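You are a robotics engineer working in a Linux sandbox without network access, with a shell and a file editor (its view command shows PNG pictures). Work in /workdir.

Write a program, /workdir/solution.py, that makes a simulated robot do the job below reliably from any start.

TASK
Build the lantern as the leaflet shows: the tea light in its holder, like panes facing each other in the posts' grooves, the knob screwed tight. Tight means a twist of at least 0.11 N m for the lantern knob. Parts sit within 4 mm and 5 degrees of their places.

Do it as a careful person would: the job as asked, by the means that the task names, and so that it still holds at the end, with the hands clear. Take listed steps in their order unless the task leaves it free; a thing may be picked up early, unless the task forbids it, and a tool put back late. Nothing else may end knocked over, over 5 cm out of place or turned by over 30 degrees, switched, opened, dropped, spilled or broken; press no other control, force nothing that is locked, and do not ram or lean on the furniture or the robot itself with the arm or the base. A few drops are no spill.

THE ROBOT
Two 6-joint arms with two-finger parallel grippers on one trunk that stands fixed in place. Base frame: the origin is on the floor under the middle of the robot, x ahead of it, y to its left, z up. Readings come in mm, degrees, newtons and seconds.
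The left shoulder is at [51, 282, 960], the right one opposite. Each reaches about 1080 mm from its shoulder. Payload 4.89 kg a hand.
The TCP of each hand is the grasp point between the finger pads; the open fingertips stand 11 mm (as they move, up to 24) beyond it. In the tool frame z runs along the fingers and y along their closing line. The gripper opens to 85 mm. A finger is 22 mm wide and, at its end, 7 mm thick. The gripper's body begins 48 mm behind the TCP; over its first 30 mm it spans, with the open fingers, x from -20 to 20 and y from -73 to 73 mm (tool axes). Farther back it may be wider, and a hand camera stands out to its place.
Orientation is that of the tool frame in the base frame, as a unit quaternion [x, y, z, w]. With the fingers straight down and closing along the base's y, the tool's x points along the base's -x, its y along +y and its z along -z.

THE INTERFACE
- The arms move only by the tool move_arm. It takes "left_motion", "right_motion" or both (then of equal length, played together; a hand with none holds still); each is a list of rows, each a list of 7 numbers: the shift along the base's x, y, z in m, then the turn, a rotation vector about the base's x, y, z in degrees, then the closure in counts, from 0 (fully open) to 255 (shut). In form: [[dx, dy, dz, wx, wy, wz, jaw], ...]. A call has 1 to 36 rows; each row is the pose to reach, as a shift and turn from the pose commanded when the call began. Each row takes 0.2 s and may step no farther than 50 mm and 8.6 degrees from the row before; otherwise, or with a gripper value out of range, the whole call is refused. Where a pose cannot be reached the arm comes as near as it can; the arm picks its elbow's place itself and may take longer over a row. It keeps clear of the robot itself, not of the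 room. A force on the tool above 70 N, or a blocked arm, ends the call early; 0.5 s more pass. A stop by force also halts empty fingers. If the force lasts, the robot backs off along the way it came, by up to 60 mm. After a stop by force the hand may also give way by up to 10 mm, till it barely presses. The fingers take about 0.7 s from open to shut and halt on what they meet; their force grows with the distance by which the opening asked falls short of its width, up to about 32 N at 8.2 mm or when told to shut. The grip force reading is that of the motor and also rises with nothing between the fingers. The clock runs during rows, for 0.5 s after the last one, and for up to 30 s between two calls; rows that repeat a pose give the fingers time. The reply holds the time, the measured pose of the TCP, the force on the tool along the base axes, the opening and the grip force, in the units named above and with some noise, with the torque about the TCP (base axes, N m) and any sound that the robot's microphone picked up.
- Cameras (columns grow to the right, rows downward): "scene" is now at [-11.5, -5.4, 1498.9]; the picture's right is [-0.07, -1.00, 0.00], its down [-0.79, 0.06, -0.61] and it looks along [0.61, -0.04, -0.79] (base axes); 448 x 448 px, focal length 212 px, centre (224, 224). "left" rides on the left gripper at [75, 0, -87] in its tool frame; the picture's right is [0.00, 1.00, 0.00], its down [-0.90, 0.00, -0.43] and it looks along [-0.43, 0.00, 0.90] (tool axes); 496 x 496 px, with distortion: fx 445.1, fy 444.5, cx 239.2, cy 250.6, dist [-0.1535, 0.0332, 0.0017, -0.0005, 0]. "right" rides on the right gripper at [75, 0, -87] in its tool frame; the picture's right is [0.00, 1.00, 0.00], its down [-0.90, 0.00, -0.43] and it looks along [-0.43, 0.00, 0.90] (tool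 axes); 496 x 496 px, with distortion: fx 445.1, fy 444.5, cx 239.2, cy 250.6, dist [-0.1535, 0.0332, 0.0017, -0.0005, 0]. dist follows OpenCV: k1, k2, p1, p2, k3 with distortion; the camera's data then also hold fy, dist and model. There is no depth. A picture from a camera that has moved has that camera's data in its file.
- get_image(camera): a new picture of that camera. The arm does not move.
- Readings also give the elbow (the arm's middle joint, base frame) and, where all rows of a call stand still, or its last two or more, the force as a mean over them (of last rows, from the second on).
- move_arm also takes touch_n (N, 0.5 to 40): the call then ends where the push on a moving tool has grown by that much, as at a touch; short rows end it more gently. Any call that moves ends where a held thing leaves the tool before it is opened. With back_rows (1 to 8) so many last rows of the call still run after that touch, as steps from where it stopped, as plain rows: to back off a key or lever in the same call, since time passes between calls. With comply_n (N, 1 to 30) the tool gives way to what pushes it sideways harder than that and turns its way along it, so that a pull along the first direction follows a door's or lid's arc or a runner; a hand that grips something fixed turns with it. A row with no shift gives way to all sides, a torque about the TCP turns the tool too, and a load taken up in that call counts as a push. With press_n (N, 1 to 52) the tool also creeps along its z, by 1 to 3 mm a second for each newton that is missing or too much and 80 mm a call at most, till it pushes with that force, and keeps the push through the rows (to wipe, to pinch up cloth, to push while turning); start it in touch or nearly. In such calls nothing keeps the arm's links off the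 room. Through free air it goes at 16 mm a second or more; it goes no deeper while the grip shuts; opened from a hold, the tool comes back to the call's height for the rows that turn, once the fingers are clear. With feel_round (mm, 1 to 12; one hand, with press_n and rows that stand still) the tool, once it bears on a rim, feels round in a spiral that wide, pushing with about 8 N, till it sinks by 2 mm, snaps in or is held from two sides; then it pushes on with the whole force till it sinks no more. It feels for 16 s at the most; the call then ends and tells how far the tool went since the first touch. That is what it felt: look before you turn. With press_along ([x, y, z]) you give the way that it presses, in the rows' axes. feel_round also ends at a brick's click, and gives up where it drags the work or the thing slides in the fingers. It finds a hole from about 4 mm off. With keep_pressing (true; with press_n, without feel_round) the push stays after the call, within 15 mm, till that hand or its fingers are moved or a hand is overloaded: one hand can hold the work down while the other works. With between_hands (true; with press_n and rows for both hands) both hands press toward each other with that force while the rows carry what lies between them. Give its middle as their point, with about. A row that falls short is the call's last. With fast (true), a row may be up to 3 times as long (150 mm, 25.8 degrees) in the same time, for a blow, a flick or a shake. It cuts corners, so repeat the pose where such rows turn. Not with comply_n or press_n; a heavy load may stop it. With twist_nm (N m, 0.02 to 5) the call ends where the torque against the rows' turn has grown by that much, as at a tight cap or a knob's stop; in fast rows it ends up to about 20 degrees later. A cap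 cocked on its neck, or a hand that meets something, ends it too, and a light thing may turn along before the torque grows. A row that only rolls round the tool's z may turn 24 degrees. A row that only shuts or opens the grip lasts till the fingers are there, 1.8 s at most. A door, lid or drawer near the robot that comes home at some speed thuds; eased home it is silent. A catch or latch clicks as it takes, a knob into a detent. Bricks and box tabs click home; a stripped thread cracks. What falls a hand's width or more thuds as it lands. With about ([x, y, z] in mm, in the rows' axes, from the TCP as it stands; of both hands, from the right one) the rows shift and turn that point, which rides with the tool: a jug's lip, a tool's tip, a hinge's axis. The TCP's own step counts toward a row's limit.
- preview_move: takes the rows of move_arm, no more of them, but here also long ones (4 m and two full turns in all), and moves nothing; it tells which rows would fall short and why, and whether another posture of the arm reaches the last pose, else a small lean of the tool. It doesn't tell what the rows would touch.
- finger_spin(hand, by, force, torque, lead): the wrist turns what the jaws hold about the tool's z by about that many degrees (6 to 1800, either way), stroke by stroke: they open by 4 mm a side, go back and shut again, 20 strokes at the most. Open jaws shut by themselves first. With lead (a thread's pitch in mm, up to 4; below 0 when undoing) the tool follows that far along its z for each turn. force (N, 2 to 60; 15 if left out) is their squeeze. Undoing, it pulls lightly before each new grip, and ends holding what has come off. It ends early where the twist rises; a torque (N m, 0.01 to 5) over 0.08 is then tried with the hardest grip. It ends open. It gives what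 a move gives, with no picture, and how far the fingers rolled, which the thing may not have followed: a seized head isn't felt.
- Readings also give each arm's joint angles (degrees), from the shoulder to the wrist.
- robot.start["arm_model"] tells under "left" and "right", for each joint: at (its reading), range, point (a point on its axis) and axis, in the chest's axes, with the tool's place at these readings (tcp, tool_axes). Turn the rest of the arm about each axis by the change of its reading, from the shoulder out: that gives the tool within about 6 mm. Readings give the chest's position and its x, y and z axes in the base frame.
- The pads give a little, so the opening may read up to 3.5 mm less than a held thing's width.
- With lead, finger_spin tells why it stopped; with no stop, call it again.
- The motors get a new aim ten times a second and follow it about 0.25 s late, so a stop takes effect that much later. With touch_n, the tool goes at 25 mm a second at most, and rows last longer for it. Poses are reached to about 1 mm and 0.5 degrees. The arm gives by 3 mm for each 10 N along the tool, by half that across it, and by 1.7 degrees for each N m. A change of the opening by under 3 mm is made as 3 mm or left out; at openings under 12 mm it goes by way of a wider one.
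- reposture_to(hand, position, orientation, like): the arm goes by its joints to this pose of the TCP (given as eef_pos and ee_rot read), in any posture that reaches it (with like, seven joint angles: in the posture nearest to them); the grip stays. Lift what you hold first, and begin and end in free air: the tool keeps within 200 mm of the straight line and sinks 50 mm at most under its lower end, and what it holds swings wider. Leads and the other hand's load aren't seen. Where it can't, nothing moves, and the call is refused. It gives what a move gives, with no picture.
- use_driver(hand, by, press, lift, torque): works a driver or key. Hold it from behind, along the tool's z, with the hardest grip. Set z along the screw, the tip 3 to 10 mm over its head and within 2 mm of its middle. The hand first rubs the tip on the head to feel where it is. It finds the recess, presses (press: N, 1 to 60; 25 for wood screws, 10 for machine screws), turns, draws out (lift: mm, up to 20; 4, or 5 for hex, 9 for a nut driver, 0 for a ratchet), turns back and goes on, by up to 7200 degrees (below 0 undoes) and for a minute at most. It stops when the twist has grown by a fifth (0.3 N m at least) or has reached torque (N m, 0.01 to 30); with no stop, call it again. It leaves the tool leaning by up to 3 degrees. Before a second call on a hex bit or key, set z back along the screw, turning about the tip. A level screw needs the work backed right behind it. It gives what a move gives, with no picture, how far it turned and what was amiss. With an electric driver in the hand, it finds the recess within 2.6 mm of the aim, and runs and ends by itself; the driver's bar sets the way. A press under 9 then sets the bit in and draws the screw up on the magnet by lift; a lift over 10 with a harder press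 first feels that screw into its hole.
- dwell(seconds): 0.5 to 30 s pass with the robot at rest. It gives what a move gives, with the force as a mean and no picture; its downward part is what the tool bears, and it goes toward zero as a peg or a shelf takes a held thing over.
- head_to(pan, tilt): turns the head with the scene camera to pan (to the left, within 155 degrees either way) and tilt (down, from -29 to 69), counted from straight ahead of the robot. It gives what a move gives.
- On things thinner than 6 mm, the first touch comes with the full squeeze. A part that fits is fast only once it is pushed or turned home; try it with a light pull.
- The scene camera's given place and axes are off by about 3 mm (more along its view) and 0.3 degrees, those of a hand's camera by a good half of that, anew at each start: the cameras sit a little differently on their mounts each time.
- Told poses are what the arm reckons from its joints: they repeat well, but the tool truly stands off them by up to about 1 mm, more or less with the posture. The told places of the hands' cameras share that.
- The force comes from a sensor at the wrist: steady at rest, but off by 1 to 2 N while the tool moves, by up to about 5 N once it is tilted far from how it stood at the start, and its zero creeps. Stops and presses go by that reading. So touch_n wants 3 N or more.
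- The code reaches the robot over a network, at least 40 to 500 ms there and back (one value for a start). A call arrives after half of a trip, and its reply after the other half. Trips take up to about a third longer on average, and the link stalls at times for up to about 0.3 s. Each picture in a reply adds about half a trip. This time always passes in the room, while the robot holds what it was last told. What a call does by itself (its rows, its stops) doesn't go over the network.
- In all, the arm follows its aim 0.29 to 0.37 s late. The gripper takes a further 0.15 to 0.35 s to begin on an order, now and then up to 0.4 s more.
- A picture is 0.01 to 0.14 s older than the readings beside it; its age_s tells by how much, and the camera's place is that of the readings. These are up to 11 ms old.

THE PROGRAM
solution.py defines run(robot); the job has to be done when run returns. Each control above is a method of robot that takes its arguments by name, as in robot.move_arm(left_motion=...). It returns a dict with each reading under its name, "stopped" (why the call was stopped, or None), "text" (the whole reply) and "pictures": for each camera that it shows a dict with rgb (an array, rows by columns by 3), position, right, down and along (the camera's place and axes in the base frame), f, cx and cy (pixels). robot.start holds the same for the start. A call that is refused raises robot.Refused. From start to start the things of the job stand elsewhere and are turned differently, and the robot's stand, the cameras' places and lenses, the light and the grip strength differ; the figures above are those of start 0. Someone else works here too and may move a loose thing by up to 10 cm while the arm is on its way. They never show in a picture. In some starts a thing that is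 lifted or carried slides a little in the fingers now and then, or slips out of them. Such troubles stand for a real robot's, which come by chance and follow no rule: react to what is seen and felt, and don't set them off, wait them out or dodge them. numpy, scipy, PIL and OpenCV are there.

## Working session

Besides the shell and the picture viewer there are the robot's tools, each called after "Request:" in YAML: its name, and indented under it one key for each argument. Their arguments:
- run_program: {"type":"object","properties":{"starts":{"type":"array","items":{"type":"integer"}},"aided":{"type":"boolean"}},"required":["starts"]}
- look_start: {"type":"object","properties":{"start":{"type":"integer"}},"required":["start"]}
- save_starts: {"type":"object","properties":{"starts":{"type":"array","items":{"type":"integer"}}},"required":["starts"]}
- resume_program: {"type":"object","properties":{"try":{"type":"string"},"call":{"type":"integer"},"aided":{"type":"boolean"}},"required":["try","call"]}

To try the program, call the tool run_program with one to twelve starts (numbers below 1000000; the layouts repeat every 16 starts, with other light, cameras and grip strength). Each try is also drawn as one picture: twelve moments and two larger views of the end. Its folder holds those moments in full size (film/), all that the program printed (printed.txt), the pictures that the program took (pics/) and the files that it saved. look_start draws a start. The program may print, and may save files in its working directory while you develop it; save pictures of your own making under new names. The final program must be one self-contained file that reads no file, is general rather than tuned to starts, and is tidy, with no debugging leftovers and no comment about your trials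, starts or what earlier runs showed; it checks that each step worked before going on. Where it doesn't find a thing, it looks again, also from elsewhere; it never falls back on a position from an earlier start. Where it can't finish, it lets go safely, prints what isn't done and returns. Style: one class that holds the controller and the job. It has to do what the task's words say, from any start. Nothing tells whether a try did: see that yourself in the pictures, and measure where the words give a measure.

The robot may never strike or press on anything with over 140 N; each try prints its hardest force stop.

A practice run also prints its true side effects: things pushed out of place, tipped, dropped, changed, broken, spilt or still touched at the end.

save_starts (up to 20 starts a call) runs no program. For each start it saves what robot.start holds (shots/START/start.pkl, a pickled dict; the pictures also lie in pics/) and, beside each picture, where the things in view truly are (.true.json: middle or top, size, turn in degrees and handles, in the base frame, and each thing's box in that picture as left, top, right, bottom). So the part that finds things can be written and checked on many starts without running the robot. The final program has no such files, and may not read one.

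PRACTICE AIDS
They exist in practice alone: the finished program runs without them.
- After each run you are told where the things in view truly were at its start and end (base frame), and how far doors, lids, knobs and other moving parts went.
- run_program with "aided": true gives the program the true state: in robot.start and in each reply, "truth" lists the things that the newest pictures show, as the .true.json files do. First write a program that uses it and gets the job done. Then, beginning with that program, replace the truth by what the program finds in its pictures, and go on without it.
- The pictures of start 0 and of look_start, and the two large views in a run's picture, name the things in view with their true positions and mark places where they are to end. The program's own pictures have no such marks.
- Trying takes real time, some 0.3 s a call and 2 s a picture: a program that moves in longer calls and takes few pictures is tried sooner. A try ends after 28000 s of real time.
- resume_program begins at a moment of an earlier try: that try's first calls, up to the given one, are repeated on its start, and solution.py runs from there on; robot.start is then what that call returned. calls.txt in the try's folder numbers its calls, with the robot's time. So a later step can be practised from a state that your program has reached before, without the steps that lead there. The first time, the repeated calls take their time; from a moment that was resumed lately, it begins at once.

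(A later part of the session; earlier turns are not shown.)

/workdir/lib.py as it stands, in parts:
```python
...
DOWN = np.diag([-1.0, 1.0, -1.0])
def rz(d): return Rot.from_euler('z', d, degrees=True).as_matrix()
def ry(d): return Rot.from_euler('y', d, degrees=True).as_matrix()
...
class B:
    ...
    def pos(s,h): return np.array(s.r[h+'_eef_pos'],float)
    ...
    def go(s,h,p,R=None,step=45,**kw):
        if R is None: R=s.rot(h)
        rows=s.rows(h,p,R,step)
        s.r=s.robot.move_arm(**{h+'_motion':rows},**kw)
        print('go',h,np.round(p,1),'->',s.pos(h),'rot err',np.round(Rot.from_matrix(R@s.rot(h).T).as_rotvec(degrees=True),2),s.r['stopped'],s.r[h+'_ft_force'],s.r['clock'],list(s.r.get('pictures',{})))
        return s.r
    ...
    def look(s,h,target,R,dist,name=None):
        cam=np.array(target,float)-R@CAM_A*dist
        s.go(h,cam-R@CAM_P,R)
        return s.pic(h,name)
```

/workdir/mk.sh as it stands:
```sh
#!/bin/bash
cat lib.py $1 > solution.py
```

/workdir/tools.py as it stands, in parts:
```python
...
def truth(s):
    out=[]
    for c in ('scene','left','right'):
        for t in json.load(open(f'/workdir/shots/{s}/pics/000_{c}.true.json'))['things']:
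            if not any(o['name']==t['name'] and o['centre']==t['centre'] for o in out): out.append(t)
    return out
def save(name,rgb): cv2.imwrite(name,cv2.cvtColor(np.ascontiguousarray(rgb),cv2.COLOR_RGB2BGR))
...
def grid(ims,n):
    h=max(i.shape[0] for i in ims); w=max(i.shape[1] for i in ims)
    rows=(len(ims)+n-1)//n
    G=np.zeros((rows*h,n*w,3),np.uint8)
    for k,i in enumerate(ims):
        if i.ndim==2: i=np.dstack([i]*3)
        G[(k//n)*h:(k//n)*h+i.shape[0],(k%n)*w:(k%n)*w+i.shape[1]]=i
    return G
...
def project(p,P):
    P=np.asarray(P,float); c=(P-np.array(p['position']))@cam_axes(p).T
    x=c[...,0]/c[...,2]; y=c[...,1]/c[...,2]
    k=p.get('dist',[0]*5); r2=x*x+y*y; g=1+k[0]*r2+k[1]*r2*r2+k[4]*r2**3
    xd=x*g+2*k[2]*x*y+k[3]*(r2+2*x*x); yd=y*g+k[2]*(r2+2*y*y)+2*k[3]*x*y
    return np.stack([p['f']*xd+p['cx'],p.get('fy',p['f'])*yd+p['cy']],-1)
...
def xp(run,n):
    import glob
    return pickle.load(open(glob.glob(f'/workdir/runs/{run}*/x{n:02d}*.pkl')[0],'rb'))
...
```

Request:
run_program:
  starts: [16,17,18,19,20,21,22,23,24,25,26,27]

```text
start 16: the program ran to its end; ended at 7 s after 9 calls; force stops 0; side effects: none; picture: runs/004_start16/film.png
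truly, at the start (base frame, mm): tea light holder middle [766.0, 12.0, 776.0], turned -65.0 degrees; battery tea light middle [745.0, -235.0, 790.0], turned -90.0 degrees; lantern post middle [655.0, 55.0, 836.0], turned 0.0 degrees; lantern post middle [655.0, 110.0, 836.0], turned -90.0 degrees; lantern post middle [655.0, 165.0, 836.0], turned -180.0 degrees; lantern post middle [655.0, 220.0, 836.0], turned -90.0 degrees; berry pane middle [766.0, 235.0, 821.0], turned -90.0 degrees; blue flower pane middle [766.0, 100.0, 821.0], turned -90.0 degrees; berry pane middle [826.0, 100.0, 821.0], turned -90.0 degrees; blue flower pane middle [826.0, 235.0, 821.0], turned -90.0 degrees; lantern top frame middle [657.0, -355.0, 777.0], turned -90.0 degrees; lantern roof middle [906.0, -303.0, 802.0], turned -30.0 degrees; lantern knob middle [851.0, -164.0, 783.0], turned -115.0 degrees; lantern base middle [730.0, -100.0, 783.0], turned -90.0 degrees; lantern work board middle [735.0, -100.0, 775.0], turned -90.0 degrees
truly, at the end (base frame, mm): tea light holder middle [766.0, 12.0, 776.0], turned -65.0 degrees; battery tea light middle [745.0, -235.0, 790.0], turned -90.0 degrees; lantern post middle [655.0, 55.0, 836.0], turned 0.0 degrees; lantern post middle [655.0, 110.0, 836.0], turned -90.0 degrees; lantern post middle [655.0, 165.0, 836.0], turned -180.0 degrees; lantern post middle [655.0, 220.0, 836.0], turned -90.0 degrees; berry pane middle [766.0, 235.0, 821.0], turned -90.0 degrees; blue flower pane middle [766.0, 100.0, 821.0], turned -90.0 degrees; berry pane middle [826.0, 100.0, 821.0], turned -90.0 degrees; blue flower pane middle [826.0, 235.0, 821.0], turned -90.0 degrees; lantern top frame middle [657.0, -355.0, 777.0], turned -90.0 degrees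; lantern roof middle [906.0, -303.0, 802.0], turned -30.0 degrees; lantern knob middle [851.0, -164.0, 783.0], turned -115.0 degrees; lantern base middle [730.0, -100.0, 783.0], turned -90.0 degrees; lantern work board middle [735.0, -100.0, 775.0], turned -90.0 degrees

start 17: the program ran to its end; ended at 9 s after 9 calls; force stops 0; side effects: none; picture: runs/004_start17/film.png
truly, at the start (base frame, mm): tea light holder middle [765.0, -335.0, 776.0], turned -90.0 degrees; battery tea light middle [845.0, -335.0, 790.0], turned -90.0 degrees; lantern post middle [755.0, -45.0, 836.0], turned 0.0 degrees; lantern post middle [755.0, 10.0, 836.0], turned -90.0 degrees; lantern post middle [755.0, 65.0, 836.0], turned 180.0 degrees; lantern post middle [755.0, 120.0, 836.0], turned -90.0 degrees; berry pane middle [866.0, 135.0, 821.0], turned -90.0 degrees; blue flower pane middle [866.0, 0.0, 821.0], turned -90.0 degrees; berry pane middle [926.0, 0.0, 821.0], turned -90.0 degrees; blue flower pane middle [926.0, 135.0, 821.0], turned -90.0 degrees; lantern top frame middle [757.0, -455.0, 777.0], turned -90.0 degrees; lantern roof middle [925.0, -455.0, 803.0], turned -90.0 degrees; lantern knob middle [975.0, -349.0, 783.0], turned -122.0 degrees; lantern base middle [830.0, -200.0, 783.0], turned -90.0 degrees; lantern work board middle [835.0, -200.0, 775.0], turned -90.0 degrees
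truly, at the end (base frame, mm): tea light holder middle [765.0, -335.0, 776.0], turned -90.0 degrees; battery tea light middle [845.0, -335.0, 790.0], turned -90.0 degrees; lantern post middle [755.0, -45.0, 836.0], turned 0.0 degrees; lantern post middle [755.0, 10.0, 836.0], turned -90.0 degrees; lantern post middle [755.0, 65.0, 836.0], turned 180.0 degrees; lantern post middle [755.0, 120.0, 836.0], turned -90.0 degrees; berry pane middle [866.0, 135.0, 821.0], turned -90.0 degrees; blue flower pane middle [866.0, 0.0, 821.0], turned -90.0 degrees; berry pane middle [926.0, 0.0, 821.0], turned -90.0 degrees; blue flower pane middle [926.0, 135.0, 821.0], turned -90.0 degrees; lantern top frame middle [757.0, -455.0, 777.0], turned -90.0 degrees; lantern roof middle [925.0, -455.0, 803.0], turned -90.0 degrees; lantern knob middle [975.0, -349.0, 783.0], turned -122.0 degrees

start 18: the program ran to its end; ended at 10 s after 9 calls; force stops 0; side effects: none; picture: runs/004_start18/film.png
truly, at the start (base frame, mm): tea light holder middle [715.0, -235.0, 776.0], turned -90.0 degrees; battery tea light middle [795.0, -235.0, 790.0], turned -90.0 degrees; lantern post middle [705.0, 55.0, 836.0], turned 0.0 degrees; lantern post middle [705.0, 110.0, 836.0], turned -90.0 degrees; lantern post middle [705.0, 165.0, 836.0], turned 180.0 degrees; lantern post middle [705.0, 220.0, 836.0], turned -90.0 degrees; berry pane middle [816.0, 235.0, 821.0], turned -90.0 degrees; blue flower pane middle [816.0, 100.0, 821.0], turned -90.0 degrees; berry pane middle [876.0, 100.0, 821.0], turned -90.0 degrees; blue flower pane middle [876.0, 235.0, 821.0], turned -90.0 degrees; lantern top frame middle [707.0, -355.0, 777.0], turned -90.0 degrees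; lantern roof middle [875.0, -355.0, 803.0], turned -90.0 degrees; lantern knob middle [924.0, -196.0, 783.0], turned 143.0 degrees; lantern base middle [780.0, -100.0, 783.0], turned -90.0 degrees; lantern work board middle [785.0, -100.0, 775.0], turned -90.0 degrees; 34 mm flat brush middle [828.0, 602.0, 774.0], turned -155.0 degrees
truly, at the end (base frame, mm): tea light holder middle [715.0, -235.0, 776.0], turned -90.0 degrees; battery tea light middle [795.0, -235.0, 790.0], turned -90.0 degrees; lantern post middle [705.0, 55.0, 836.0], turned 0.0 degrees; lantern post middle [705.0, 110.0, 836.0], turned -90.0 degrees; lantern post middle [705.0, 165.0, 836.0], turned 180.0 degrees; lantern post middle [705.0, 220.0, 836.0], turned -90.0 degrees; berry pane middle [816.0, 235.0, 821.0], turned -90.0 degrees; blue flower pane middle [816.0, 100.0, 821.0], turned -90.0 degrees; berry pane middle [876.0, 100.0, 821.0], turned -90.0 degrees; blue flower pane middle [876.0, 235.0, 821.0], turned -90.0 degrees; lantern top frame middle [707.0, -355.0, 777.0], turned -90.0 degrees; lantern roof middle [875.0, -355.0, 803.0], turned -90.0 degrees; lantern knob middle [924.0, -196.0, 783.0], turned 143.0 degrees; lantern base middle [780.0, -100.0, 783.0], turned -90.0 degrees; lantern work board middle [785.0, -100.0, 775.0], turned -90.0 degrees

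start 19: the program ran to its end; ended at 7 s after 9 calls; force stops 0; side effects: none; picture: runs/004_start19/film.png
truly, at the start (base frame, mm): tea light holder middle [715.0, -40.0, 776.0], turned 136.0 degrees; battery tea light middle [745.0, -285.0, 790.0], turned -90.0 degrees; lantern post middle [655.0, 5.0, 836.0], turned 0.0 degrees; lantern post middle [655.0, 60.0, 836.0], turned -90.0 degrees; lantern post middle [655.0, 115.0, 836.0], turned 180.0 degrees; lantern post middle [655.0, 170.0, 836.0], turned -90.0 degrees; berry pane middle [766.0, 185.0, 821.0], turned -90.0 degrees; blue flower pane middle [766.0, 50.0, 821.0], turned -90.0 degrees; berry pane middle [826.0, 50.0, 821.0], turned -90.0 degrees; blue flower pane middle [826.0, 185.0, 821.0], turned -90.0 degrees; lantern top frame middle [657.0, -405.0, 777.0], turned -90.0 degrees; lantern roof middle [934.0, -410.0, 799.0], turned 46.0 degrees; lantern knob middle [837.0, -128.0, 783.0], turned -146.0 degrees; lantern base middle [730.0, -150.0, 783.0], turned -90.0 degrees; lantern work board middle [735.0, -150.0, 775.0], turned -90.0 degrees; 34 mm flat brush middle [778.0, 552.0, 774.0], turned -155.0 degrees
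truly, at the end (base frame, mm): tea light holder middle [715.0, -40.0, 776.0], turned 136.0 degrees; battery tea light middle [745.0, -285.0, 790.0], turned -90.0 degrees; lantern post middle [655.0, 5.0, 836.0], turned 0.0 degrees; lantern post middle [655.0, 60.0, 836.0], turned -90.0 degrees; lantern post middle [655.0, 115.0, 836.0], turned 180.0 degrees; lantern post middle [655.0, 170.0, 836.0], turned -90.0 degrees; berry pane middle [766.0, 185.0, 821.0], turned -90.0 degrees; blue flower pane middle [766.0, 50.0, 821.0], turned -90.0 degrees; berry pane middle [826.0, 50.0, 821.0], turned -90.0 degrees; blue flower pane middle [826.0, 185.0, 821.0], turned -90.0 degrees; lantern top frame middle [657.0, -405.0, 777.0], turned -90.0 degrees; lantern roof middle [934.0, -410.0, 799.0], turned 46.0 degrees; lantern knob middle [837.0, -128.0, 783.0], turned -146.0 degrees; lantern work board middle [735.0, -150.0, 775.0], turned -90.0 degrees; lantern base middle [730.0, -150.0, 783.0], turned -90.0 degrees

start 20: the program ran to its end; ended at 10 s after 9 calls; force stops 0; side effects: none; picture: runs/004_start20/film.png
truly, at the start (base frame, mm): tea light holder middle [615.0, -135.0, 776.0], turned -90.0 degrees; battery tea light middle [544.0, 86.0, 790.0], turned -80.0 degrees; lantern post middle [605.0, 155.0, 836.0], turned 0.0 degrees; lantern post middle [605.0, 210.0, 836.0], turned -90.0 degrees; lantern post middle [605.0, 265.0, 836.0], turned 180.0 degrees; lantern post middle [605.0, 320.0, 836.0], turned -90.0 degrees; berry pane middle [716.0, 335.0, 821.0], turned -90.0 degrees; blue flower pane middle [716.0, 200.0, 821.0], turned -90.0 degrees; berry pane middle [776.0, 200.0, 821.0], turned -90.0 degrees;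 blue flower pane middle [776.0, 335.0, 821.0], turned -90.0 degrees; lantern top frame middle [607.0, -255.0, 777.0], turned -90.0 degrees; lantern roof middle [850.0, -322.0, 803.0], turned 83.0 degrees; lantern knob middle [886.0, -145.0, 774.0], turned -61.0 degrees; lantern base middle [680.0, 0.0, 783.0], turned -90.0 degrees; lantern work board middle [685.0, 0.0, 775.0], turned -90.0 degrees
truly, at the end (base frame, mm): tea light holder middle [615.0, -135.0, 776.0], turned -90.0 degrees; battery tea light middle [544.0, 86.0, 790.0], turned -80.0 degrees; lantern post middle [605.0, 155.0, 836.0], turned 0.0 degrees; lantern post middle [605.0, 210.0, 836.0], turned -90.0 degrees; lantern post middle [605.0, 265.0, 836.0], turned 180.0 degrees; lantern post middle [605.0, 320.0, 836.0], turned -90.0 degrees; berry pane middle [716.0, 335.0, 821.0], turned -90.0 degrees; blue flower pane middle [716.0, 200.0, 821.0], turned -90.0 degrees; berry pane middle [776.0, 200.0, 821.0], turned -90.0 degrees; blue flower pane middle [776.0, 335.0, 821.0], turned -90.0 degrees; lantern top frame middle [607.0, -255.0, 777.0], turned -90.0 degrees; lantern roof middle [850.0, -322.0, 803.0], turned 83.0 degrees; lantern knob middle [886.0, -145.0, 774.0], turned -61.0 degrees; lantern base middle [680.0, 0.0, 783.0], turned -90.0 degrees; lantern work board middle [685.0, 0.0, 775.0], turned -90.0 degrees; drying box plug middle [970.0, -648.0, 920.0], turned 180.0 degrees

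start 21: the program ran to its end; ended at 6 s after 9 calls; force stops 0; side effects: none; picture: runs/004_start21/film.png
truly, at the start (base frame, mm): tea light holder middle [615.0, -235.0, 776.0], turned -90.0 degrees; battery tea light middle [565.0, 7.0, 790.0], turned -55.0 degrees; lantern post middle [605.0, 55.0, 836.0], turned 0.0 degrees; lantern post middle [605.0, 110.0, 836.0], turned -90.0 degrees; lantern post middle [605.0, 165.0, 836.0], turned 180.0 degrees; lantern post middle [605.0, 220.0, 836.0], turned -90.0 degrees; berry pane middle [716.0, 235.0, 821.0], turned -90.0 degrees; blue flower pane middle [716.0, 100.0, 821.0], turned -90.0 degrees; berry pane middle [776.0, 100.0, 821.0], turned -90.0 degrees; blue flower pane middle [776.0, 235.0, 821.0], turned -90.0 degrees; lantern top frame middle [607.0, -355.0, 777.0], turned -90.0 degrees; lantern roof middle [775.0, -355.0, 803.0], turned -90.0 degrees; lantern knob middle [861.0, -236.0, 774.0], turned 108.0 degrees; lantern base middle [680.0, -100.0, 783.0], turned -90.0 degrees; lantern work board middle [685.0, -100.0, 775.0], turned -90.0 degrees
truly, at the end (base frame, mm): tea light holder middle [615.0, -235.0, 776.0], turned -90.0 degrees; battery tea light middle [565.0, 7.0, 790.0], turned -55.0 degrees; lantern post middle [605.0, 55.0, 836.0], turned 0.0 degrees; lantern post middle [605.0, 110.0, 836.0], turned -90.0 degrees; lantern post middle [605.0, 165.0, 836.0], turned 180.0 degrees; lantern post middle [605.0, 220.0, 836.0], turned -90.0 degrees; berry pane middle [716.0, 235.0, 821.0], turned -90.0 degrees; blue flower pane middle [716.0, 100.0, 821.0], turned -90.0 degrees; berry pane middle [776.0, 100.0, 821.0], turned -90.0 degrees; blue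 flower pane middle [776.0, 235.0, 821.0], turned -90.0 degrees; lantern top frame middle [607.0, -355.0, 777.0], turned -90.0 degrees; lantern roof middle [775.0, -355.0, 803.0], turned -90.0 degrees; lantern knob middle [861.0, -236.0, 774.0], turned 108.0 degrees; lantern base middle [680.0, -100.0, 783.0], turned -90.0 degrees; lantern work board middle [685.0, -100.0, 775.0], turned -90.0 degrees

start 22: the program ran to its end; ended at 7 s after 9 calls; force stops 0; side effects: none; picture: runs/004_start22/film.png
truly, at the start (base frame, mm): tea light holder middle [715.0, -235.0, 776.0], turned -90.0 degrees; battery tea light middle [795.0, -235.0, 790.0], turned -90.0 degrees; lantern post middle [705.0, 55.0, 836.0], turned 0.0 degrees; lantern post middle [705.0, 110.0, 836.0], turned -90.0 degrees; lantern post middle [705.0, 165.0, 836.0], turned 180.0 degrees; lantern post middle [705.0, 220.0, 836.0], turned -90.0 degrees; berry pane middle [816.0, 235.0, 821.0], turned -90.0 degrees; blue flower pane middle [816.0, 100.0, 821.0], turned -90.0 degrees; berry pane middle [876.0, 100.0, 821.0], turned -90.0 degrees; blue flower pane middle [876.0, 235.0, 821.0], turned -90.0 degrees; lantern top frame middle [707.0, -355.0, 777.0], turned -90.0 degrees; lantern roof middle [958.0, -422.0, 802.0], turned 98.0 degrees; lantern knob middle [976.0, -246.0, 774.0], turned -112.0 degrees; lantern base middle [780.0, -100.0, 783.0], turned -90.0 degrees; lantern work board middle [785.0, -100.0, 775.0], turned -90.0 degrees; 34 mm flat brush middle [828.0, 602.0, 774.0], turned -155.0 degrees
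truly, at the end (base frame, mm): tea light holder middle [715.0, -235.0, 776.0], turned -90.0 degrees; battery tea light middle [795.0, -235.0, 790.0], turned -90.0 degrees; lantern post middle [705.0, 55.0, 836.0], turned 0.0 degrees; lantern post middle [705.0, 110.0, 836.0], turned -90.0 degrees; lantern post middle [705.0, 165.0, 836.0], turned 180.0 degrees; lantern post middle [705.0, 220.0, 836.0], turned -90.0 degrees; berry pane middle [816.0, 235.0, 821.0], turned -90.0 degrees; blue flower pane middle [816.0, 100.0, 821.0], turned -90.0 degrees; berry pane middle [876.0, 100.0, 821.0], turned -90.0 degrees; blue flower pane middle [876.0, 235.0, 821.0], turned -90.0 degrees; lantern top frame middle [707.0, -355.0, 777.0], turned -90.0 degrees; lantern roof middle [958.0, -422.0, 802.0], turned 98.0 degrees; lantern knob middle [976.0, -246.0, 774.0], turned -112.0 degrees; lantern base middle [780.0, -100.0, 783.0], turned -90.0 degrees; lantern work board middle [785.0, -100.0, 775.0], turned -90.0 degrees

start 23: the program ran to its end; ended at 5 s after 9 calls; force stops 0; side effects: none; picture: runs/004_start23/film.png
truly, at the start (base frame, mm): tea light holder middle [655.0, 53.0, 776.0], turned -83.0 degrees; battery tea light middle [803.0, 107.0, 790.0], turned 143.0 degrees; lantern post middle [705.0, 155.0, 836.0], turned 0.0 degrees; lantern post middle [705.0, 210.0, 836.0], turned -90.0 degrees; lantern post middle [705.0, 265.0, 836.0], turned 180.0 degrees; lantern post middle [705.0, 320.0, 836.0], turned -90.0 degrees; berry pane middle [816.0, 335.0, 821.0], turned -90.0 degrees; blue flower pane middle [816.0, 200.0, 821.0], turned -90.0 degrees; berry pane middle [876.0, 200.0, 821.0], turned -90.0 degrees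; blue flower pane middle [876.0, 335.0, 821.0], turned -90.0 degrees; lantern top frame middle [707.0, -255.0, 777.0], turned -90.0 degrees; lantern roof middle [947.0, -208.0, 803.0], turned -176.0 degrees; lantern knob middle [939.0, 2.0, 783.0], turned -117.0 degrees; lantern base middle [780.0, 0.0, 783.0], turned -90.0 degrees; lantern work board middle [785.0, 0.0, 775.0], turned -90.0 degrees
truly, at the end (base frame, mm): tea light holder middle [655.0, 53.0, 776.0], turned -83.0 degrees; battery tea light middle [803.0, 107.0, 790.0], turned 143.0 degrees; lantern post middle [705.0, 155.0, 836.0], turned 0.0 degrees; lantern post middle [705.0, 210.0, 836.0], turned -90.0 degrees; lantern post middle [705.0, 265.0, 836.0], turned 180.0 degrees; lantern post middle [705.0, 320.0, 836.0], turned -90.0 degrees; berry pane middle [816.0, 335.0, 821.0], turned -90.0 degrees; blue flower pane middle [816.0, 200.0, 821.0], turned -90.0 degrees; berry pane middle [876.0, 200.0, 821.0], turned -90.0 degrees; blue flower pane middle [876.0, 335.0, 821.0], turned -90.0 degrees; lantern top frame middle [707.0, -255.0, 777.0], turned -90.0 degrees; lantern roof middle [947.0, -208.0, 803.0], turned -176.0 degrees; lantern knob middle [939.0, 2.0, 783.0], turned -117.0 degrees; lantern base middle [780.0, 0.0, 783.0], turned -90.0 degrees; lantern work board middle [785.0, 0.0, 775.0], turned -90.0 degrees

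start 24: the program ran to its end; ended at 9 s after 9 calls; force stops 0; side effects: none; picture: runs/004_start24/film.png
truly, at the start (base frame, mm): tea light holder middle [696.0, -102.0, 776.0], turned 121.0 degrees; battery tea light middle [845.0, -285.0, 790.0], turned -90.0 degrees; lantern post middle [755.0, 5.0, 836.0], turned 0.0 degrees; lantern post middle [755.0, 60.0, 836.0], turned -90.0 degrees; lantern post middle [755.0, 115.0, 836.0], turned 180.0 degrees; lantern post middle [755.0, 170.0, 836.0], turned -90.0 degrees; berry pane middle [866.0, 185.0, 821.0], turned -90.0 degrees; blue flower pane middle [866.0, 50.0, 821.0], turned -90.0 degrees; berry pane middle [926.0, 50.0, 821.0], turned -90.0 degrees; blue flower pane middle [926.0, 185.0, 821.0], turned -90.0 degrees; lantern top frame middle [757.0, -405.0, 777.0], turned -90.0 degrees; lantern roof middle [990.0, -401.0, 803.0], turned -78.0 degrees; lantern knob middle [932.0, -77.0, 783.0], turned -180.0 degrees; lantern base middle [830.0, -150.0, 783.0], turned -90.0 degrees; lantern work board middle [835.0, -150.0, 775.0], turned -90.0 degrees
truly, at the end (base frame, mm): tea light holder middle [696.0, -102.0, 776.0], turned 121.0 degrees; battery tea light middle [845.0, -285.0, 790.0], turned -90.0 degrees; lantern post middle [755.0, 5.0, 836.0], turned 0.0 degrees; lantern post middle [755.0, 60.0, 836.0], turned -90.0 degrees; lantern post middle [755.0, 115.0, 836.0], turned 180.0 degrees; lantern post middle [755.0, 170.0, 836.0], turned -90.0 degrees; berry pane middle [866.0, 185.0, 821.0], turned -90.0 degrees; blue flower pane middle [866.0, 50.0, 821.0], turned -90.0 degrees; berry pane middle [926.0, 50.0, 821.0], turned -90.0 degrees; blue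 flower pane middle [926.0, 185.0, 821.0], turned -90.0 degrees; lantern top frame middle [757.0, -405.0, 777.0], turned -90.0 degrees; lantern roof middle [990.0, -401.0, 803.0], turned -78.0 degrees; lantern knob middle [932.0, -77.0, 783.0], turned -180.0 degrees; lantern work board middle [835.0, -150.0, 775.0], turned -90.0 degrees; lantern base middle [830.0, -150.0, 783.0], turned -90.0 degrees

start 25: the program ran to its end; ended at 8 s after 9 calls; force stops 0; side effects: none; picture: runs/004_start25/film.png
truly, at the start (base frame, mm): tea light holder middle [660.0, 60.0, 776.0], turned 77.0 degrees; battery tea light middle [695.0, -185.0, 790.0], turned -90.0 degrees; lantern post middle [605.0, 105.0, 836.0], turned 0.0 degrees; lantern post middle [605.0, 160.0, 836.0], turned -90.0 degrees; lantern post middle [605.0, 215.0, 836.0], turned -180.0 degrees; lantern post middle [605.0, 270.0, 836.0], turned -90.0 degrees; berry pane middle [716.0, 285.0, 821.0], turned -90.0 degrees; blue flower pane middle [716.0, 150.0, 821.0], turned -90.0 degrees; berry pane middle [776.0, 150.0, 821.0], turned -90.0 degrees; blue flower pane middle [776.0, 285.0, 821.0], turned -90.0 degrees; lantern top frame middle [607.0, -305.0, 777.0], turned -90.0 degrees; lantern roof middle [869.0, -247.0, 800.0], turned -79.0 degrees; lantern knob middle [799.0, -43.0, 783.0], turned -141.0 degrees; lantern base middle [680.0, -50.0, 783.0], turned -90.0 degrees; 34 mm flat brush middle [728.0, 652.0, 774.0], turned -155.0 degrees; lantern work board middle [685.0, -50.0, 775.0], turned -90.0 degrees
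truly, at the end (base frame, mm): tea light holder middle [660.0, 60.0, 776.0], turned 77.0 degrees; battery tea light middle [695.0, -185.0, 790.0], turned -90.0 degrees; lantern post middle [605.0, 105.0, 836.0], turned 0.0 degrees; lantern post middle [605.0, 160.0, 836.0], turned -90.0 degrees; lantern post middle [605.0, 215.0, 836.0], turned -180.0 degrees; lantern post middle [605.0, 270.0, 836.0], turned -90.0 degrees; berry pane middle [716.0, 285.0, 821.0], turned -90.0 degrees; blue flower pane middle [716.0, 150.0, 821.0], turned -90.0 degrees; berry pane middle [776.0, 150.0, 821.0], turned -90.0 degrees; blue flower pane middle [776.0, 285.0, 821.0], turned -90.0 degrees; lantern top frame middle [607.0, -305.0, 777.0], turned -90.0 degrees; lantern roof middle [869.0, -247.0, 800.0], turned -79.0 degrees; lantern knob middle [799.0, -43.0, 783.0], turned -141.0 degrees; lantern base middle [680.0, -50.0, 783.0], turned -90.0 degrees; lantern work board middle [685.0, -50.0, 775.0], turned -90.0 degrees; lantern leaflet middle [988.0, 70.0, 893.0], turned -88.0 degrees

start 26: the program ran to its end; ended at 10 s after 9 calls; force stops 0; side effects: none; picture: runs/004_start26/film.png
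truly, at the start (base frame, mm): tea light holder middle [715.0, -185.0, 776.0], turned -90.0 degrees; battery tea light middle [639.0, -5.0, 790.0], turned 156.0 degrees; lantern post middle [705.0, 105.0, 836.0], turned 0.0 degrees; lantern post middle [705.0, 160.0, 836.0], turned -90.0 degrees; lantern post middle [705.0, 215.0, 836.0], turned 180.0 degrees; lantern post middle [705.0, 270.0, 836.0], turned -90.0 degrees; berry pane middle [816.0, 285.0, 821.0], turned -90.0 degrees; blue flower pane middle [816.0, 150.0, 821.0], turned -90.0 degrees; berry pane middle [876.0, 150.0, 821.0], turned -90.0 degrees; blue flower pane middle [876.0, 285.0, 821.0], turned -90.0 degrees; lantern top frame middle [707.0, -305.0, 777.0], turned -90.0 degrees; lantern roof middle [875.0, -305.0, 803.0], turned -90.0 degrees; lantern knob middle [910.0, -134.0, 783.0], turned 149.0 degrees; lantern base middle [780.0, -50.0, 783.0], turned -90.0 degrees; lantern work board middle [785.0, -50.0, 775.0], turned -90.0 degrees
truly, at the end (base frame, mm): tea light holder middle [715.0, -185.0, 776.0], turned -90.0 degrees; battery tea light middle [639.0, -5.0, 790.0], turned 156.0 degrees; lantern post middle [705.0, 105.0, 836.0], turned 0.0 degrees; lantern post middle [705.0, 160.0, 836.0], turned -90.0 degrees; lantern post middle [705.0, 215.0, 836.0], turned 180.0 degrees; lantern post middle [705.0, 270.0, 836.0], turned -90.0 degrees; berry pane middle [816.0, 285.0, 821.0], turned -90.0 degrees; blue flower pane middle [816.0, 150.0, 821.0], turned -90.0 degrees; berry pane middle [876.0, 150.0, 821.0], turned -90.0 degrees; blue flower pane middle [876.0, 285.0, 821.0], turned -90.0 degrees; lantern top frame middle [707.0, -305.0, 777.0], turned -90.0 degrees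; lantern roof middle [875.0, -305.0, 803.0], turned -90.0 degrees; lantern knob middle [910.0, -134.0, 783.0], turned 149.0 degrees; lantern base middle [780.0, -50.0, 783.0], turned -90.0 degrees; lantern work board middle [785.0, -50.0, 775.0], turned -90.0 degrees

start 27: the program ran to its end; ended at 9 s after 9 calls; force stops 0; side effects: none; picture: runs/004_start27/film.png
truly, at the start (base frame, mm): tea light holder middle [665.0, -235.0, 776.0], turned -90.0 degrees; battery tea light middle [626.0, -46.0, 790.0], turned -64.0 degrees; lantern post middle [655.0, 55.0, 836.0], turned 0.0 degrees; lantern post middle [655.0, 110.0, 836.0], turned -90.0 degrees; lantern post middle [655.0, 165.0, 836.0], turned 180.0 degrees; lantern post middle [655.0, 220.0, 836.0], turned -90.0 degrees; berry pane middle [766.0, 235.0, 821.0], turned -90.0 degrees; blue flower pane middle [766.0, 100.0, 821.0], turned -90.0 degrees; berry pane middle [826.0, 100.0, 821.0], turned -90.0 degrees; blue flower pane middle [826.0, 235.0, 821.0], turned -90.0 degrees; lantern top frame middle [657.0, -355.0, 777.0], turned -90.0 degrees; lantern roof middle [897.0, -400.0, 803.0], turned -157.0 degrees; lantern knob middle [894.0, -92.0, 783.0], turned 131.0 degrees; lantern base middle [730.0, -100.0, 783.0], turned -90.0 degrees; lantern work board middle [735.0, -100.0, 775.0], turned -90.0 degrees; drying box door middle [1101.0, -376.0, 887.0], turned to 0.0 degrees (shut 0.0, open 110.0)
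truly, at the end (base frame, mm): tea light holder middle [665.0, -235.0, 776.0], turned -90.0 degrees; battery tea light middle [626.0, -46.0, 790.0], turned -64.0 degrees; lantern post middle [655.0, 55.0, 836.0], turned 0.0 degrees; lantern post middle [655.0, 110.0, 836.0], turned -90.0 degrees; lantern post middle [655.0, 165.0, 836.0], turned 180.0 degrees; lantern post middle [655.0, 220.0, 836.0], turned -90.0 degrees; berry pane middle [766.0, 235.0, 821.0], turned -90.0 degrees; blue flower pane middle [766.0, 100.0, 821.0], turned -90.0 degrees; berry pane middle [826.0, 100.0, 821.0], turned -90.0 degrees; blue flower pane middle [826.0, 235.0, 821.0], turned -90.0 degrees; lantern top frame middle [657.0, -355.0, 777.0], turned -90.0 degrees; lantern roof middle [897.0, -400.0, 803.0], turned -157.0 degrees; lantern knob middle [894.0, -92.0, 783.0], turned 131.0 degrees; lantern base middle [730.0, -100.0, 783.0], turned -90.0 degrees; lantern work board middle [735.0, -100.0, 775.0], turned -90.0 degrees
truly, parts that move: drying box door turns from 0 (shut) to 110 (open) degrees: 0 at the start, 0 to 0 on the way, 0 at the end
```

```bash
cd /workdir; python3 -c "
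from tools import *
ims=[]
for s in range(16,28):
    for n in (3,6 if s%2 else 4):
        ims.append(cv2.resize(xp(f'004_start{s}',n)[0]['rgb'][::-1,::-1],(280,280),interpolation=cv2.INTER_AREA))
save('tmp/a.png',grid(ims,6))
# colour statistics
import collections
S=collections.defaultdict(list)
for s in range(16,28):
    T=truth(s-16); b=np.array([t for t in T if t['name']=='lantern base'][0]['centre'])
    for n in range(1,7):
        p=xp(f'004_start{s}',n)[0]; im=cv2.blur(p['rgb'].astype(float),(2,2))
        def col(P):
            u,v=project(p,P)
            if 5<u<490 and 5<v<490 and (v<300 or 110<u<380): return im[int(v+1),int(u+1)]
        bs=[col([b[0]+dx,b[1]+dy,769]) for dx in (-150,-145) for dy in range(-400,400,40)]
        bs=[x for x in bs if x is not None]
        if not bs: continue
        ref=np.median(bs,0); S['board'].append(ref)
        for t in T:
            c=np.array(t['centre']); k=t['name']
            pts={'lantern base':[[-35,0,10],[35,20,10]],'lantern top frame':[[52,0,9],[-52,0,9]],'lantern post':[[0,0,68]],'tea light holder':[[5,0,-3]],'battery tea light':[[-12,0,3]],'lantern knob':[[0,0,12],[-9,0,8]],'lantern roof':[[-40,0,-5],[0,-40,-5]],'berry pane':[[0,0,48]],'blue flower pane':[[0,0,48]],'lantern work board':[[-80,182,16]]}.get(k,[])
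            for d in pts:
                v=col(c+d)
                if v is not None: S[k].append(v/ref)
for k,v in S.items():
    v=np.array(v); l=np.log(v)
    f=np.c_[l.mean(1),l[:,0]-l[:,1],l[:,2]-l[:,1]]
    print(k.ljust(20),len(v),'L',np.percentile(f[:,0],[3,15,50,85,97]),'r-g',np.percentile(f[:,1],[3,15,50,85,97]),'b-g',np.percentile(f[:,2],[3,15,50,85,97]))
"
```

```text
board                72 L [4.89 4.97 5.04 5.12 5.18] r-g [-0.12 -0.12 -0.09 -0.07 -0.05] b-g [-0.11 -0.1  -0.07 -0.05 -0.05]
lantern post         106 L [0.19 0.23 0.29 0.32 0.36] r-g [0.11 0.12 0.12 0.13 0.13] b-g [-0.05 -0.04 -0.03 -0.02 -0.01]
tea light holder     38 L [-0.6  -0.4   0.05  0.26  0.33] r-g [0.09 0.1  0.26 0.36 0.38] b-g [-1.21 -1.15 -0.85 -0.5  -0.3 ]
battery tea light    30 L [0.23 0.31 0.38 0.46 0.54] r-g [0.05 0.07 0.1  0.11 0.12] b-g [0.   0.01 0.03 0.07 0.11]
lantern top frame    64 L [-0.73 -0.65 -0.44 -0.33 -0.26] r-g [0.25 0.27 0.3  0.36 0.39] b-g [-0.21 -0.17 -0.1  -0.07 -0.03]
lantern knob         42 L [-0.71 -0.57 -0.24  0.01  0.19] r-g [0.18 0.26 0.3  0.36 0.37] b-g [-1.31 -1.26 -0.97 -0.69 -0.53]
lantern base         66 L [-0.65 -0.54 -0.4  -0.28 -0.19] r-g [0.29 0.32 0.35 0.39 0.4 ] b-g [-0.22 -0.2  -0.15 -0.11 -0.07]
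lantern work board   32 L [-0.53 -0.48 -0.4  -0.16  0.21] r-g [0.1  0.12 0.28 0.3  0.3 ] b-g [-0.3  -0.29 -0.26 -0.09 -0.04]
berry pane           38 L [-1.3  -1.23 -1.02 -0.65 -0.47] r-g [0.39 0.71 1.02 1.22 1.27] b-g [-0.06 -0.04  0.02  0.09  0.12]
blue flower pane     43 L [-1.05 -0.97 -0.88 -0.54 -0.41] r-g [-0.32 -0.23 -0.18 -0.08 -0.03] b-g [0.17 0.33 0.47 0.57 0.59]
lantern roof         43 L [-0.72 -0.62 -0.4  -0.22 -0.16] r-g [-0.65 -0.63 -0.54 -0.41 -0.41] b-g [-0.56 -0.54 -0.46 -0.37 -0.35]
```

View /workdir/tmp/a.png

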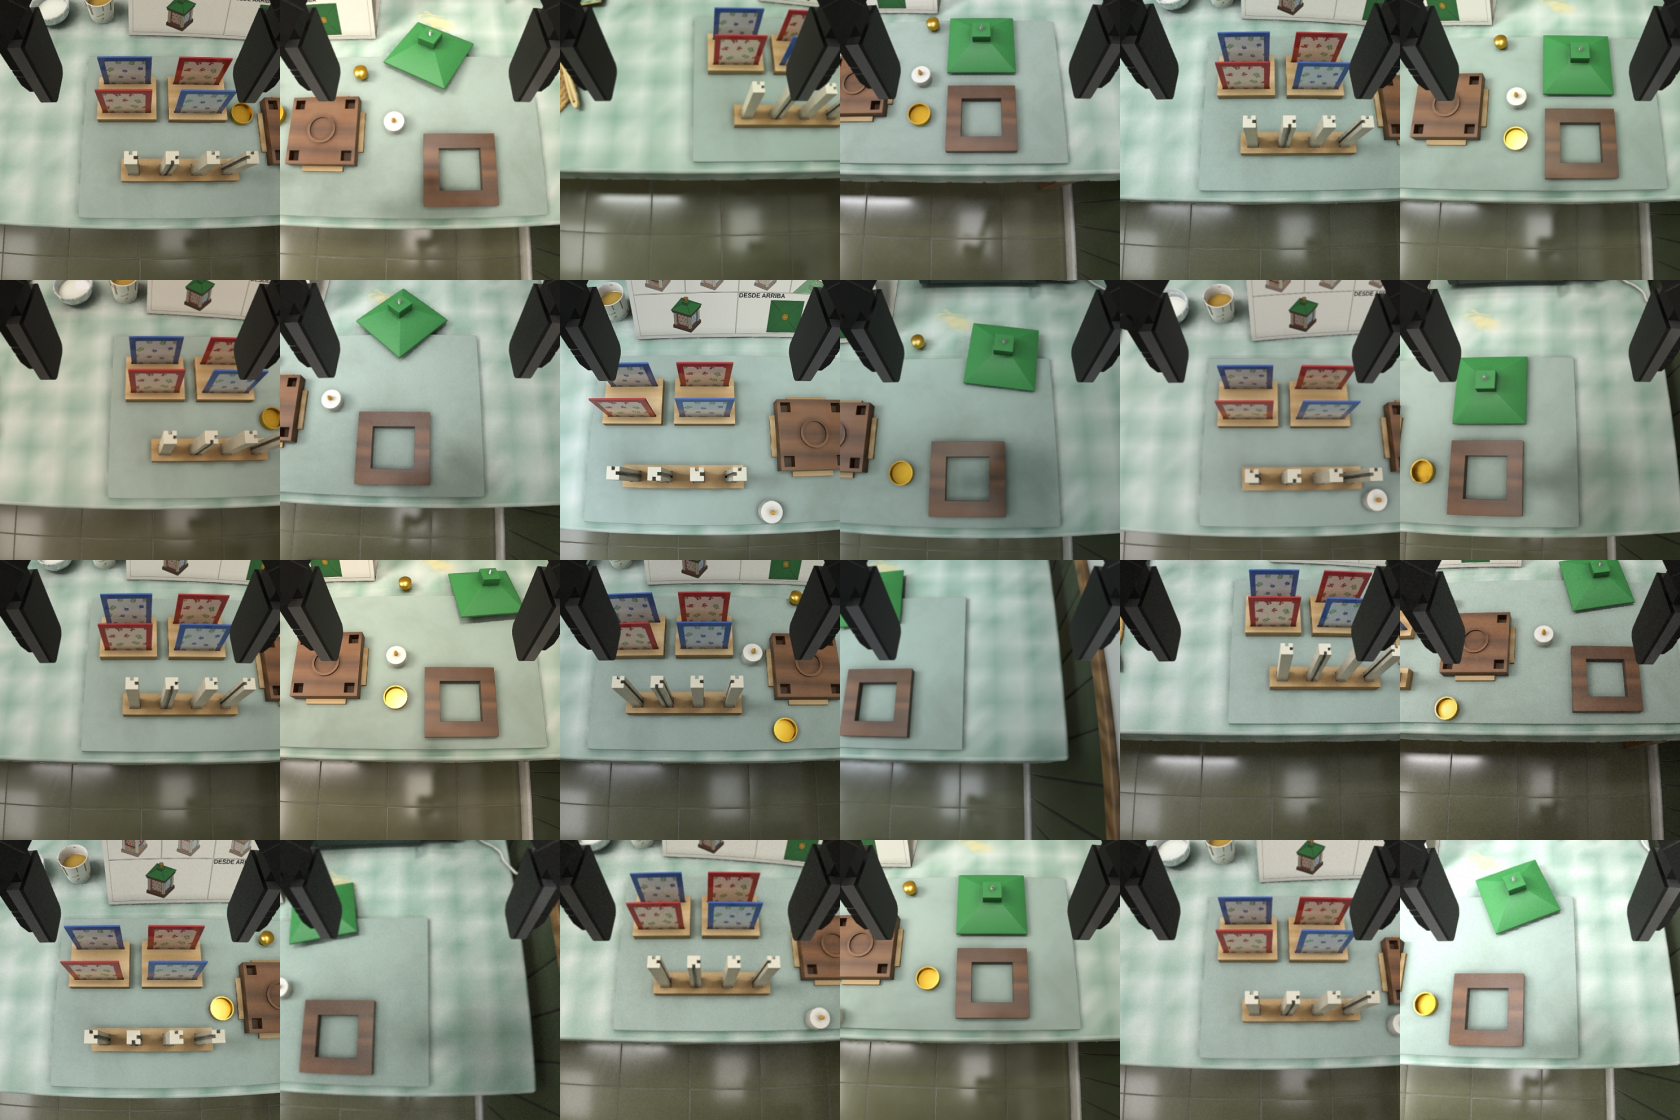

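```bash
cd /workdir; cat > e4.py <<'EOF'
def run(robot):
    b=B(robot)
    b.go('left',[600,400,1100],DOWN)
    for yaw,lean,d in ((0,0,260),(90,0,260),(-90,0,260),(150,0,260),(0,25,260),(20,-20,260),(0,0,190)):
        b.look('right',[730,-100,793],rz(yaw)@ry(-lean)@DOWN,d,'base') if yaw!=-90 and not (yaw==0 and lean==25) else (b.go('right',b.pos('right'),DOWN), b.look('right',[730,-100,793],rz(yaw)@ry(-lean)@DOWN,d,'base'))
        if yaw==-90: b.go('right',b.pos('right'),DOWN)
    b.go('right',[730,-100,1000],DOWN)
    for yaw,lean in ((0,0),(-60,10),(0,35)):
        b.look('right',[825,-355,810],rz(yaw)@ry(-lean)@DOWN,250,'roof')
    b.go('right',[730,-250,1000],DOWN)
    for yaw,lean in ((0,0),(0,30)):
        b.look('right',[705,-235,785],rz(yaw)@ry(-lean)@DOWN,200,'round')
    b.go('right',[700,-250,950],DOWN)
    def mv(d,w=(0,0,0),n=1):
        p0=b.pos('right')
        b.r=robot.move_arm(right_motion=[[*(np.array(d)/1000),*w,0]]*n)
        p1=b.pos('right'); b.r=robot.dwell(seconds=1.0)
        print('STEP',d,n,(p1-p0).round(1),(b.pos('right')-p0).round(1),b.r['right_ee_rot'])
    for d in ([.3,0,0],[.3,0,0],[.3,0,0],[-.3,0,0],[-.3,0,0],[-.3,0,0],[0,.3,0],[0,.3,0],[0,-.3,0],[0,-.3,0],[0,0,-5],[0,0,-5],[0,0,10],[20,0,0],[-20,0,0],[0,20,0],[0,-20,0],[0,0,40],[0,0,-40],[0,0,0]):
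        mv(d)
    b.go('right',[600,-350,1050],DOWN)
    for yaw,lean,d in ((0,0,260),(-80,0,260),(0,0,200),(80,0,260),(0,25,260),(-20,-20,260)):
        b.look('left',[690,137,890],rz(yaw)@ry(-lean)@DOWN,d,'posts')
EOF
./mk.sh e4.py
```

```text
(no output)
```

Request:
run_program:
  starts: [28]

```text
start 28: the program ran to its end; ended at 116 s after 84 calls; force stops 0; side effects: none; picture: runs/005_start28/film.png
truly, at the start (base frame, mm): tea light holder middle [665.0, -235.0, 776.0], turned -90.0 degrees; battery tea light middle [745.0, -235.0, 790.0], turned -90.0 degrees; lantern post middle [655.0, 55.0, 836.0], turned 0.0 degrees; lantern post middle [655.0, 110.0, 836.0], turned -90.0 degrees; lantern post middle [655.0, 165.0, 836.0], turned 180.0 degrees; lantern post middle [655.0, 220.0, 836.0], turned -90.0 degrees; berry pane middle [766.0, 235.0, 821.0], turned -90.0 degrees; blue flower pane middle [766.0, 100.0, 821.0], turned -90.0 degrees; berry pane middle [826.0, 100.0, 821.0], turned -90.0 degrees; blue flower pane middle [826.0, 235.0, 821.0], turned -90.0 degrees; lantern top frame middle [657.0, -355.0, 777.0], turned -90.0 degrees; lantern roof middle [825.0, -355.0, 803.0], turned -90.0 degrees; lantern knob middle [922.0, -235.0, 774.0], turned -112.0 degrees; lantern base middle [730.0, -100.0, 783.0], turned -90.0 degrees; lantern work board middle [735.0, -100.0, 775.0], turned -90.0 degrees
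truly, at the end (base frame, mm): tea light holder middle [665.0, -235.0, 776.0], turned -90.0 degrees; battery tea light middle [745.0, -235.0, 790.0], turned -90.0 degrees; lantern post middle [655.0, 55.0, 836.0], turned 0.0 degrees; lantern post middle [655.0, 110.0, 836.0], turned -90.0 degrees; lantern post middle [655.0, 165.0, 836.0], turned 180.0 degrees; lantern post middle [655.0, 220.0, 836.0], turned -90.0 degrees; berry pane middle [766.0, 235.0, 821.0], turned -90.0 degrees; blue flower pane middle [766.0, 100.0, 821.0], turned -90.0 degrees; berry pane middle [826.0, 100.0, 821.0], turned -90.0 degrees; blue flower pane middle [826.0, 235.0, 821.0], turned -90.0 degrees; lantern top frame middle [657.0, -355.0, 777.0], turned -90.0 degrees; lantern roof middle [825.0, -355.0, 803.0], turned -90.0 degrees; lantern knob middle [922.0, -235.0, 774.0], turned -112.0 degrees; lantern work board middle [735.0, -100.0, 775.0], turned -90.0 degrees; lantern base middle [730.0, -100.0, 783.0], turned -90.0 degrees; lantern leaflet middle [1025.0, 20.0, 893.0], turned -90.0 degrees
truly, parts that move: drying box door turns from 0 (shut) to 110 (open) degrees: 0 at the start, 0 to 0 on the way, 0 at the end
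.09 -0.2 ] None [-0.1, 0.4, -0.1] 44.8 []
go right [ 700 -250  950] -> [ 700.  -250.3  950.6] rot err [0.   0.11 0.34] None [-0.1, 0.1, 0.0] 46.5 []
STEP [0.3, 0, 0] 1 [-0.2  0.  -0.4] [-0.2  0.  -0.4] [0.003, 1.0, -0.001, 0.001]
STEP [0.3, 0, 0] 1 [0. 0. 0.] [0. 0. 0.] [0.003, 1.0, -0.001, 0.001]
STEP [0.3, 0, 0] 1 [1. 0. 0.] [1.  0.1 0. ] [0.003, 1.0, -0.001, 0.001]
STEP [-0.3, 0, 0] 1 [0. 0. 0.] [ 0.  -0.1  0. ] [0.003, 1.0, -0.001, 0.001]
STEP [-0.3, 0, 0] 1 [-0.9 -0.2 -0.1] [-0.9 -0.2 -0.1] [0.003, 1.0, -0.001, 0.001]
STEP [-0.3, 0, 0] 1 [0. 0. 0.] [0. 0. 0.] [0.003, 1.0, -0.001, 0.001]
STEP [0, 0.3, 0] 1 [-0.3  1.   0.2] [-0.3  1.   0.2] [0.003, 1.0, -0.001, 0.001]
STEP [0, 0.3, 0] 1 [0. 0. 0.] [0. 0. 0.] [0.003, 1.0, -0.001, 0.001]
STEP [0, -0.3, 0] 1 [0. 0. 0.] [0. 0. 0.] [0.003, 1.0, -0.001, 0.001]
STEP [0, -0.3, 0] 1 [0. 0. 0.] [0. 0. 0.] [0.003, 1.0, -0.001, 0.001]
STEP [0, 0, -5] 1 [ 0.3 -0.5 -5.2] [ 0.3 -0.6 -5.1] [0.003, 1.0, -0.001, 0.001]
STEP [0, 0, -5] 1 [ 0.   0.1 -5.4] [ 0.   0.1 -5.2] [0.003, 1.0, -0.001, 0.001]
STEP [0, 0, 10] 1 [-0.1  0.1  9.9] [-0.1  0.1  9.8] [0.003, 1.0, -0.001, 0.001]
STEP [20, 0, 0] 1 [19.5 -0.1  0.2] [19.5 -0.3  0.5] [0.003, 1.0, -0.001, 0.001]
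STEP [-20, 0, 0] 1 [-19.3   0.6  -0.2] [-19.3   0.6  -0.3] [0.003, 1.0, -0.001, 0.001]
STEP [0, 20, 0] 1 [-0.4 20.  -0.1] [-0.3 20.   0. ] [0.003, 1.0, -0.001, 0.001]
STEP [0, -20, 0] 1 [  0.3 -20.4   0.3] [  0.2 -20.3   0.2] [0.003, 1.0, -0.001, 0.001]
STEP [0, 0, 40] 1 [-0.3 -0.1 39.8] [-0.3 -0.1 40. ] [0.003, 1.0, -0.001, 0.001]
STEP [0, 0, -40] 1 [  0.4   0.3 -39.7] [  0.2   0.3 -39.9] [0.003, 1.0, -0.001, 0.001]
STEP [0, 0, 0] 1 [0. 0. 0.] [0. 0. 0.] [0.003, 1.0, -0.001, 0.001]
go right [ 600 -350 1050] -> [ 600.1 -350.2 1049.8] rot err [-0.23  0.11 -0.34] None [-0.7, -0.2, 0.2] 98.6 []
go left [ 652.9  137.  1037.6] -> [ 652.9  136.5 1037.5] rot err [-0.11 -0.11  0.  ] None [0.4, 0.5, -0.2] 100.7 []
go left [ 683.6  173.5 1037.6] -> [ 683.4  173.9 1037.6] rot err [ 0.19 -0.31  0.02] None [-0.2, -0.2, 0.3] 103.8 []
go left [678.8 137.  983.5] -> [678.8 137.  983.5] rot err [-0.23 -0.11  0.  ] None [0.1, 0.2, 0.0] 106.9 []
go left [ 683.6  100.5 1037.6] -> [ 683.6  101.1 1037.5] rot err [-0.34 -0.13 -0.34] None [0.2, 0.2, -0.3] 110.0 []
go left [ 594.   137.  1008.1] -> [ 594.3  136.9 1008.7] rot err [-0.07 -0.04  0.34] None [0.5, -0.1, -1.7] 113.1 []
go left [ 704.7  131.7 1041.4] -> [ 704.3  131.8 1041. ] rot err [ 0.07 -0.24 -0.14] None [-0.1, -0.5, 0.7] 115.6 []
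```

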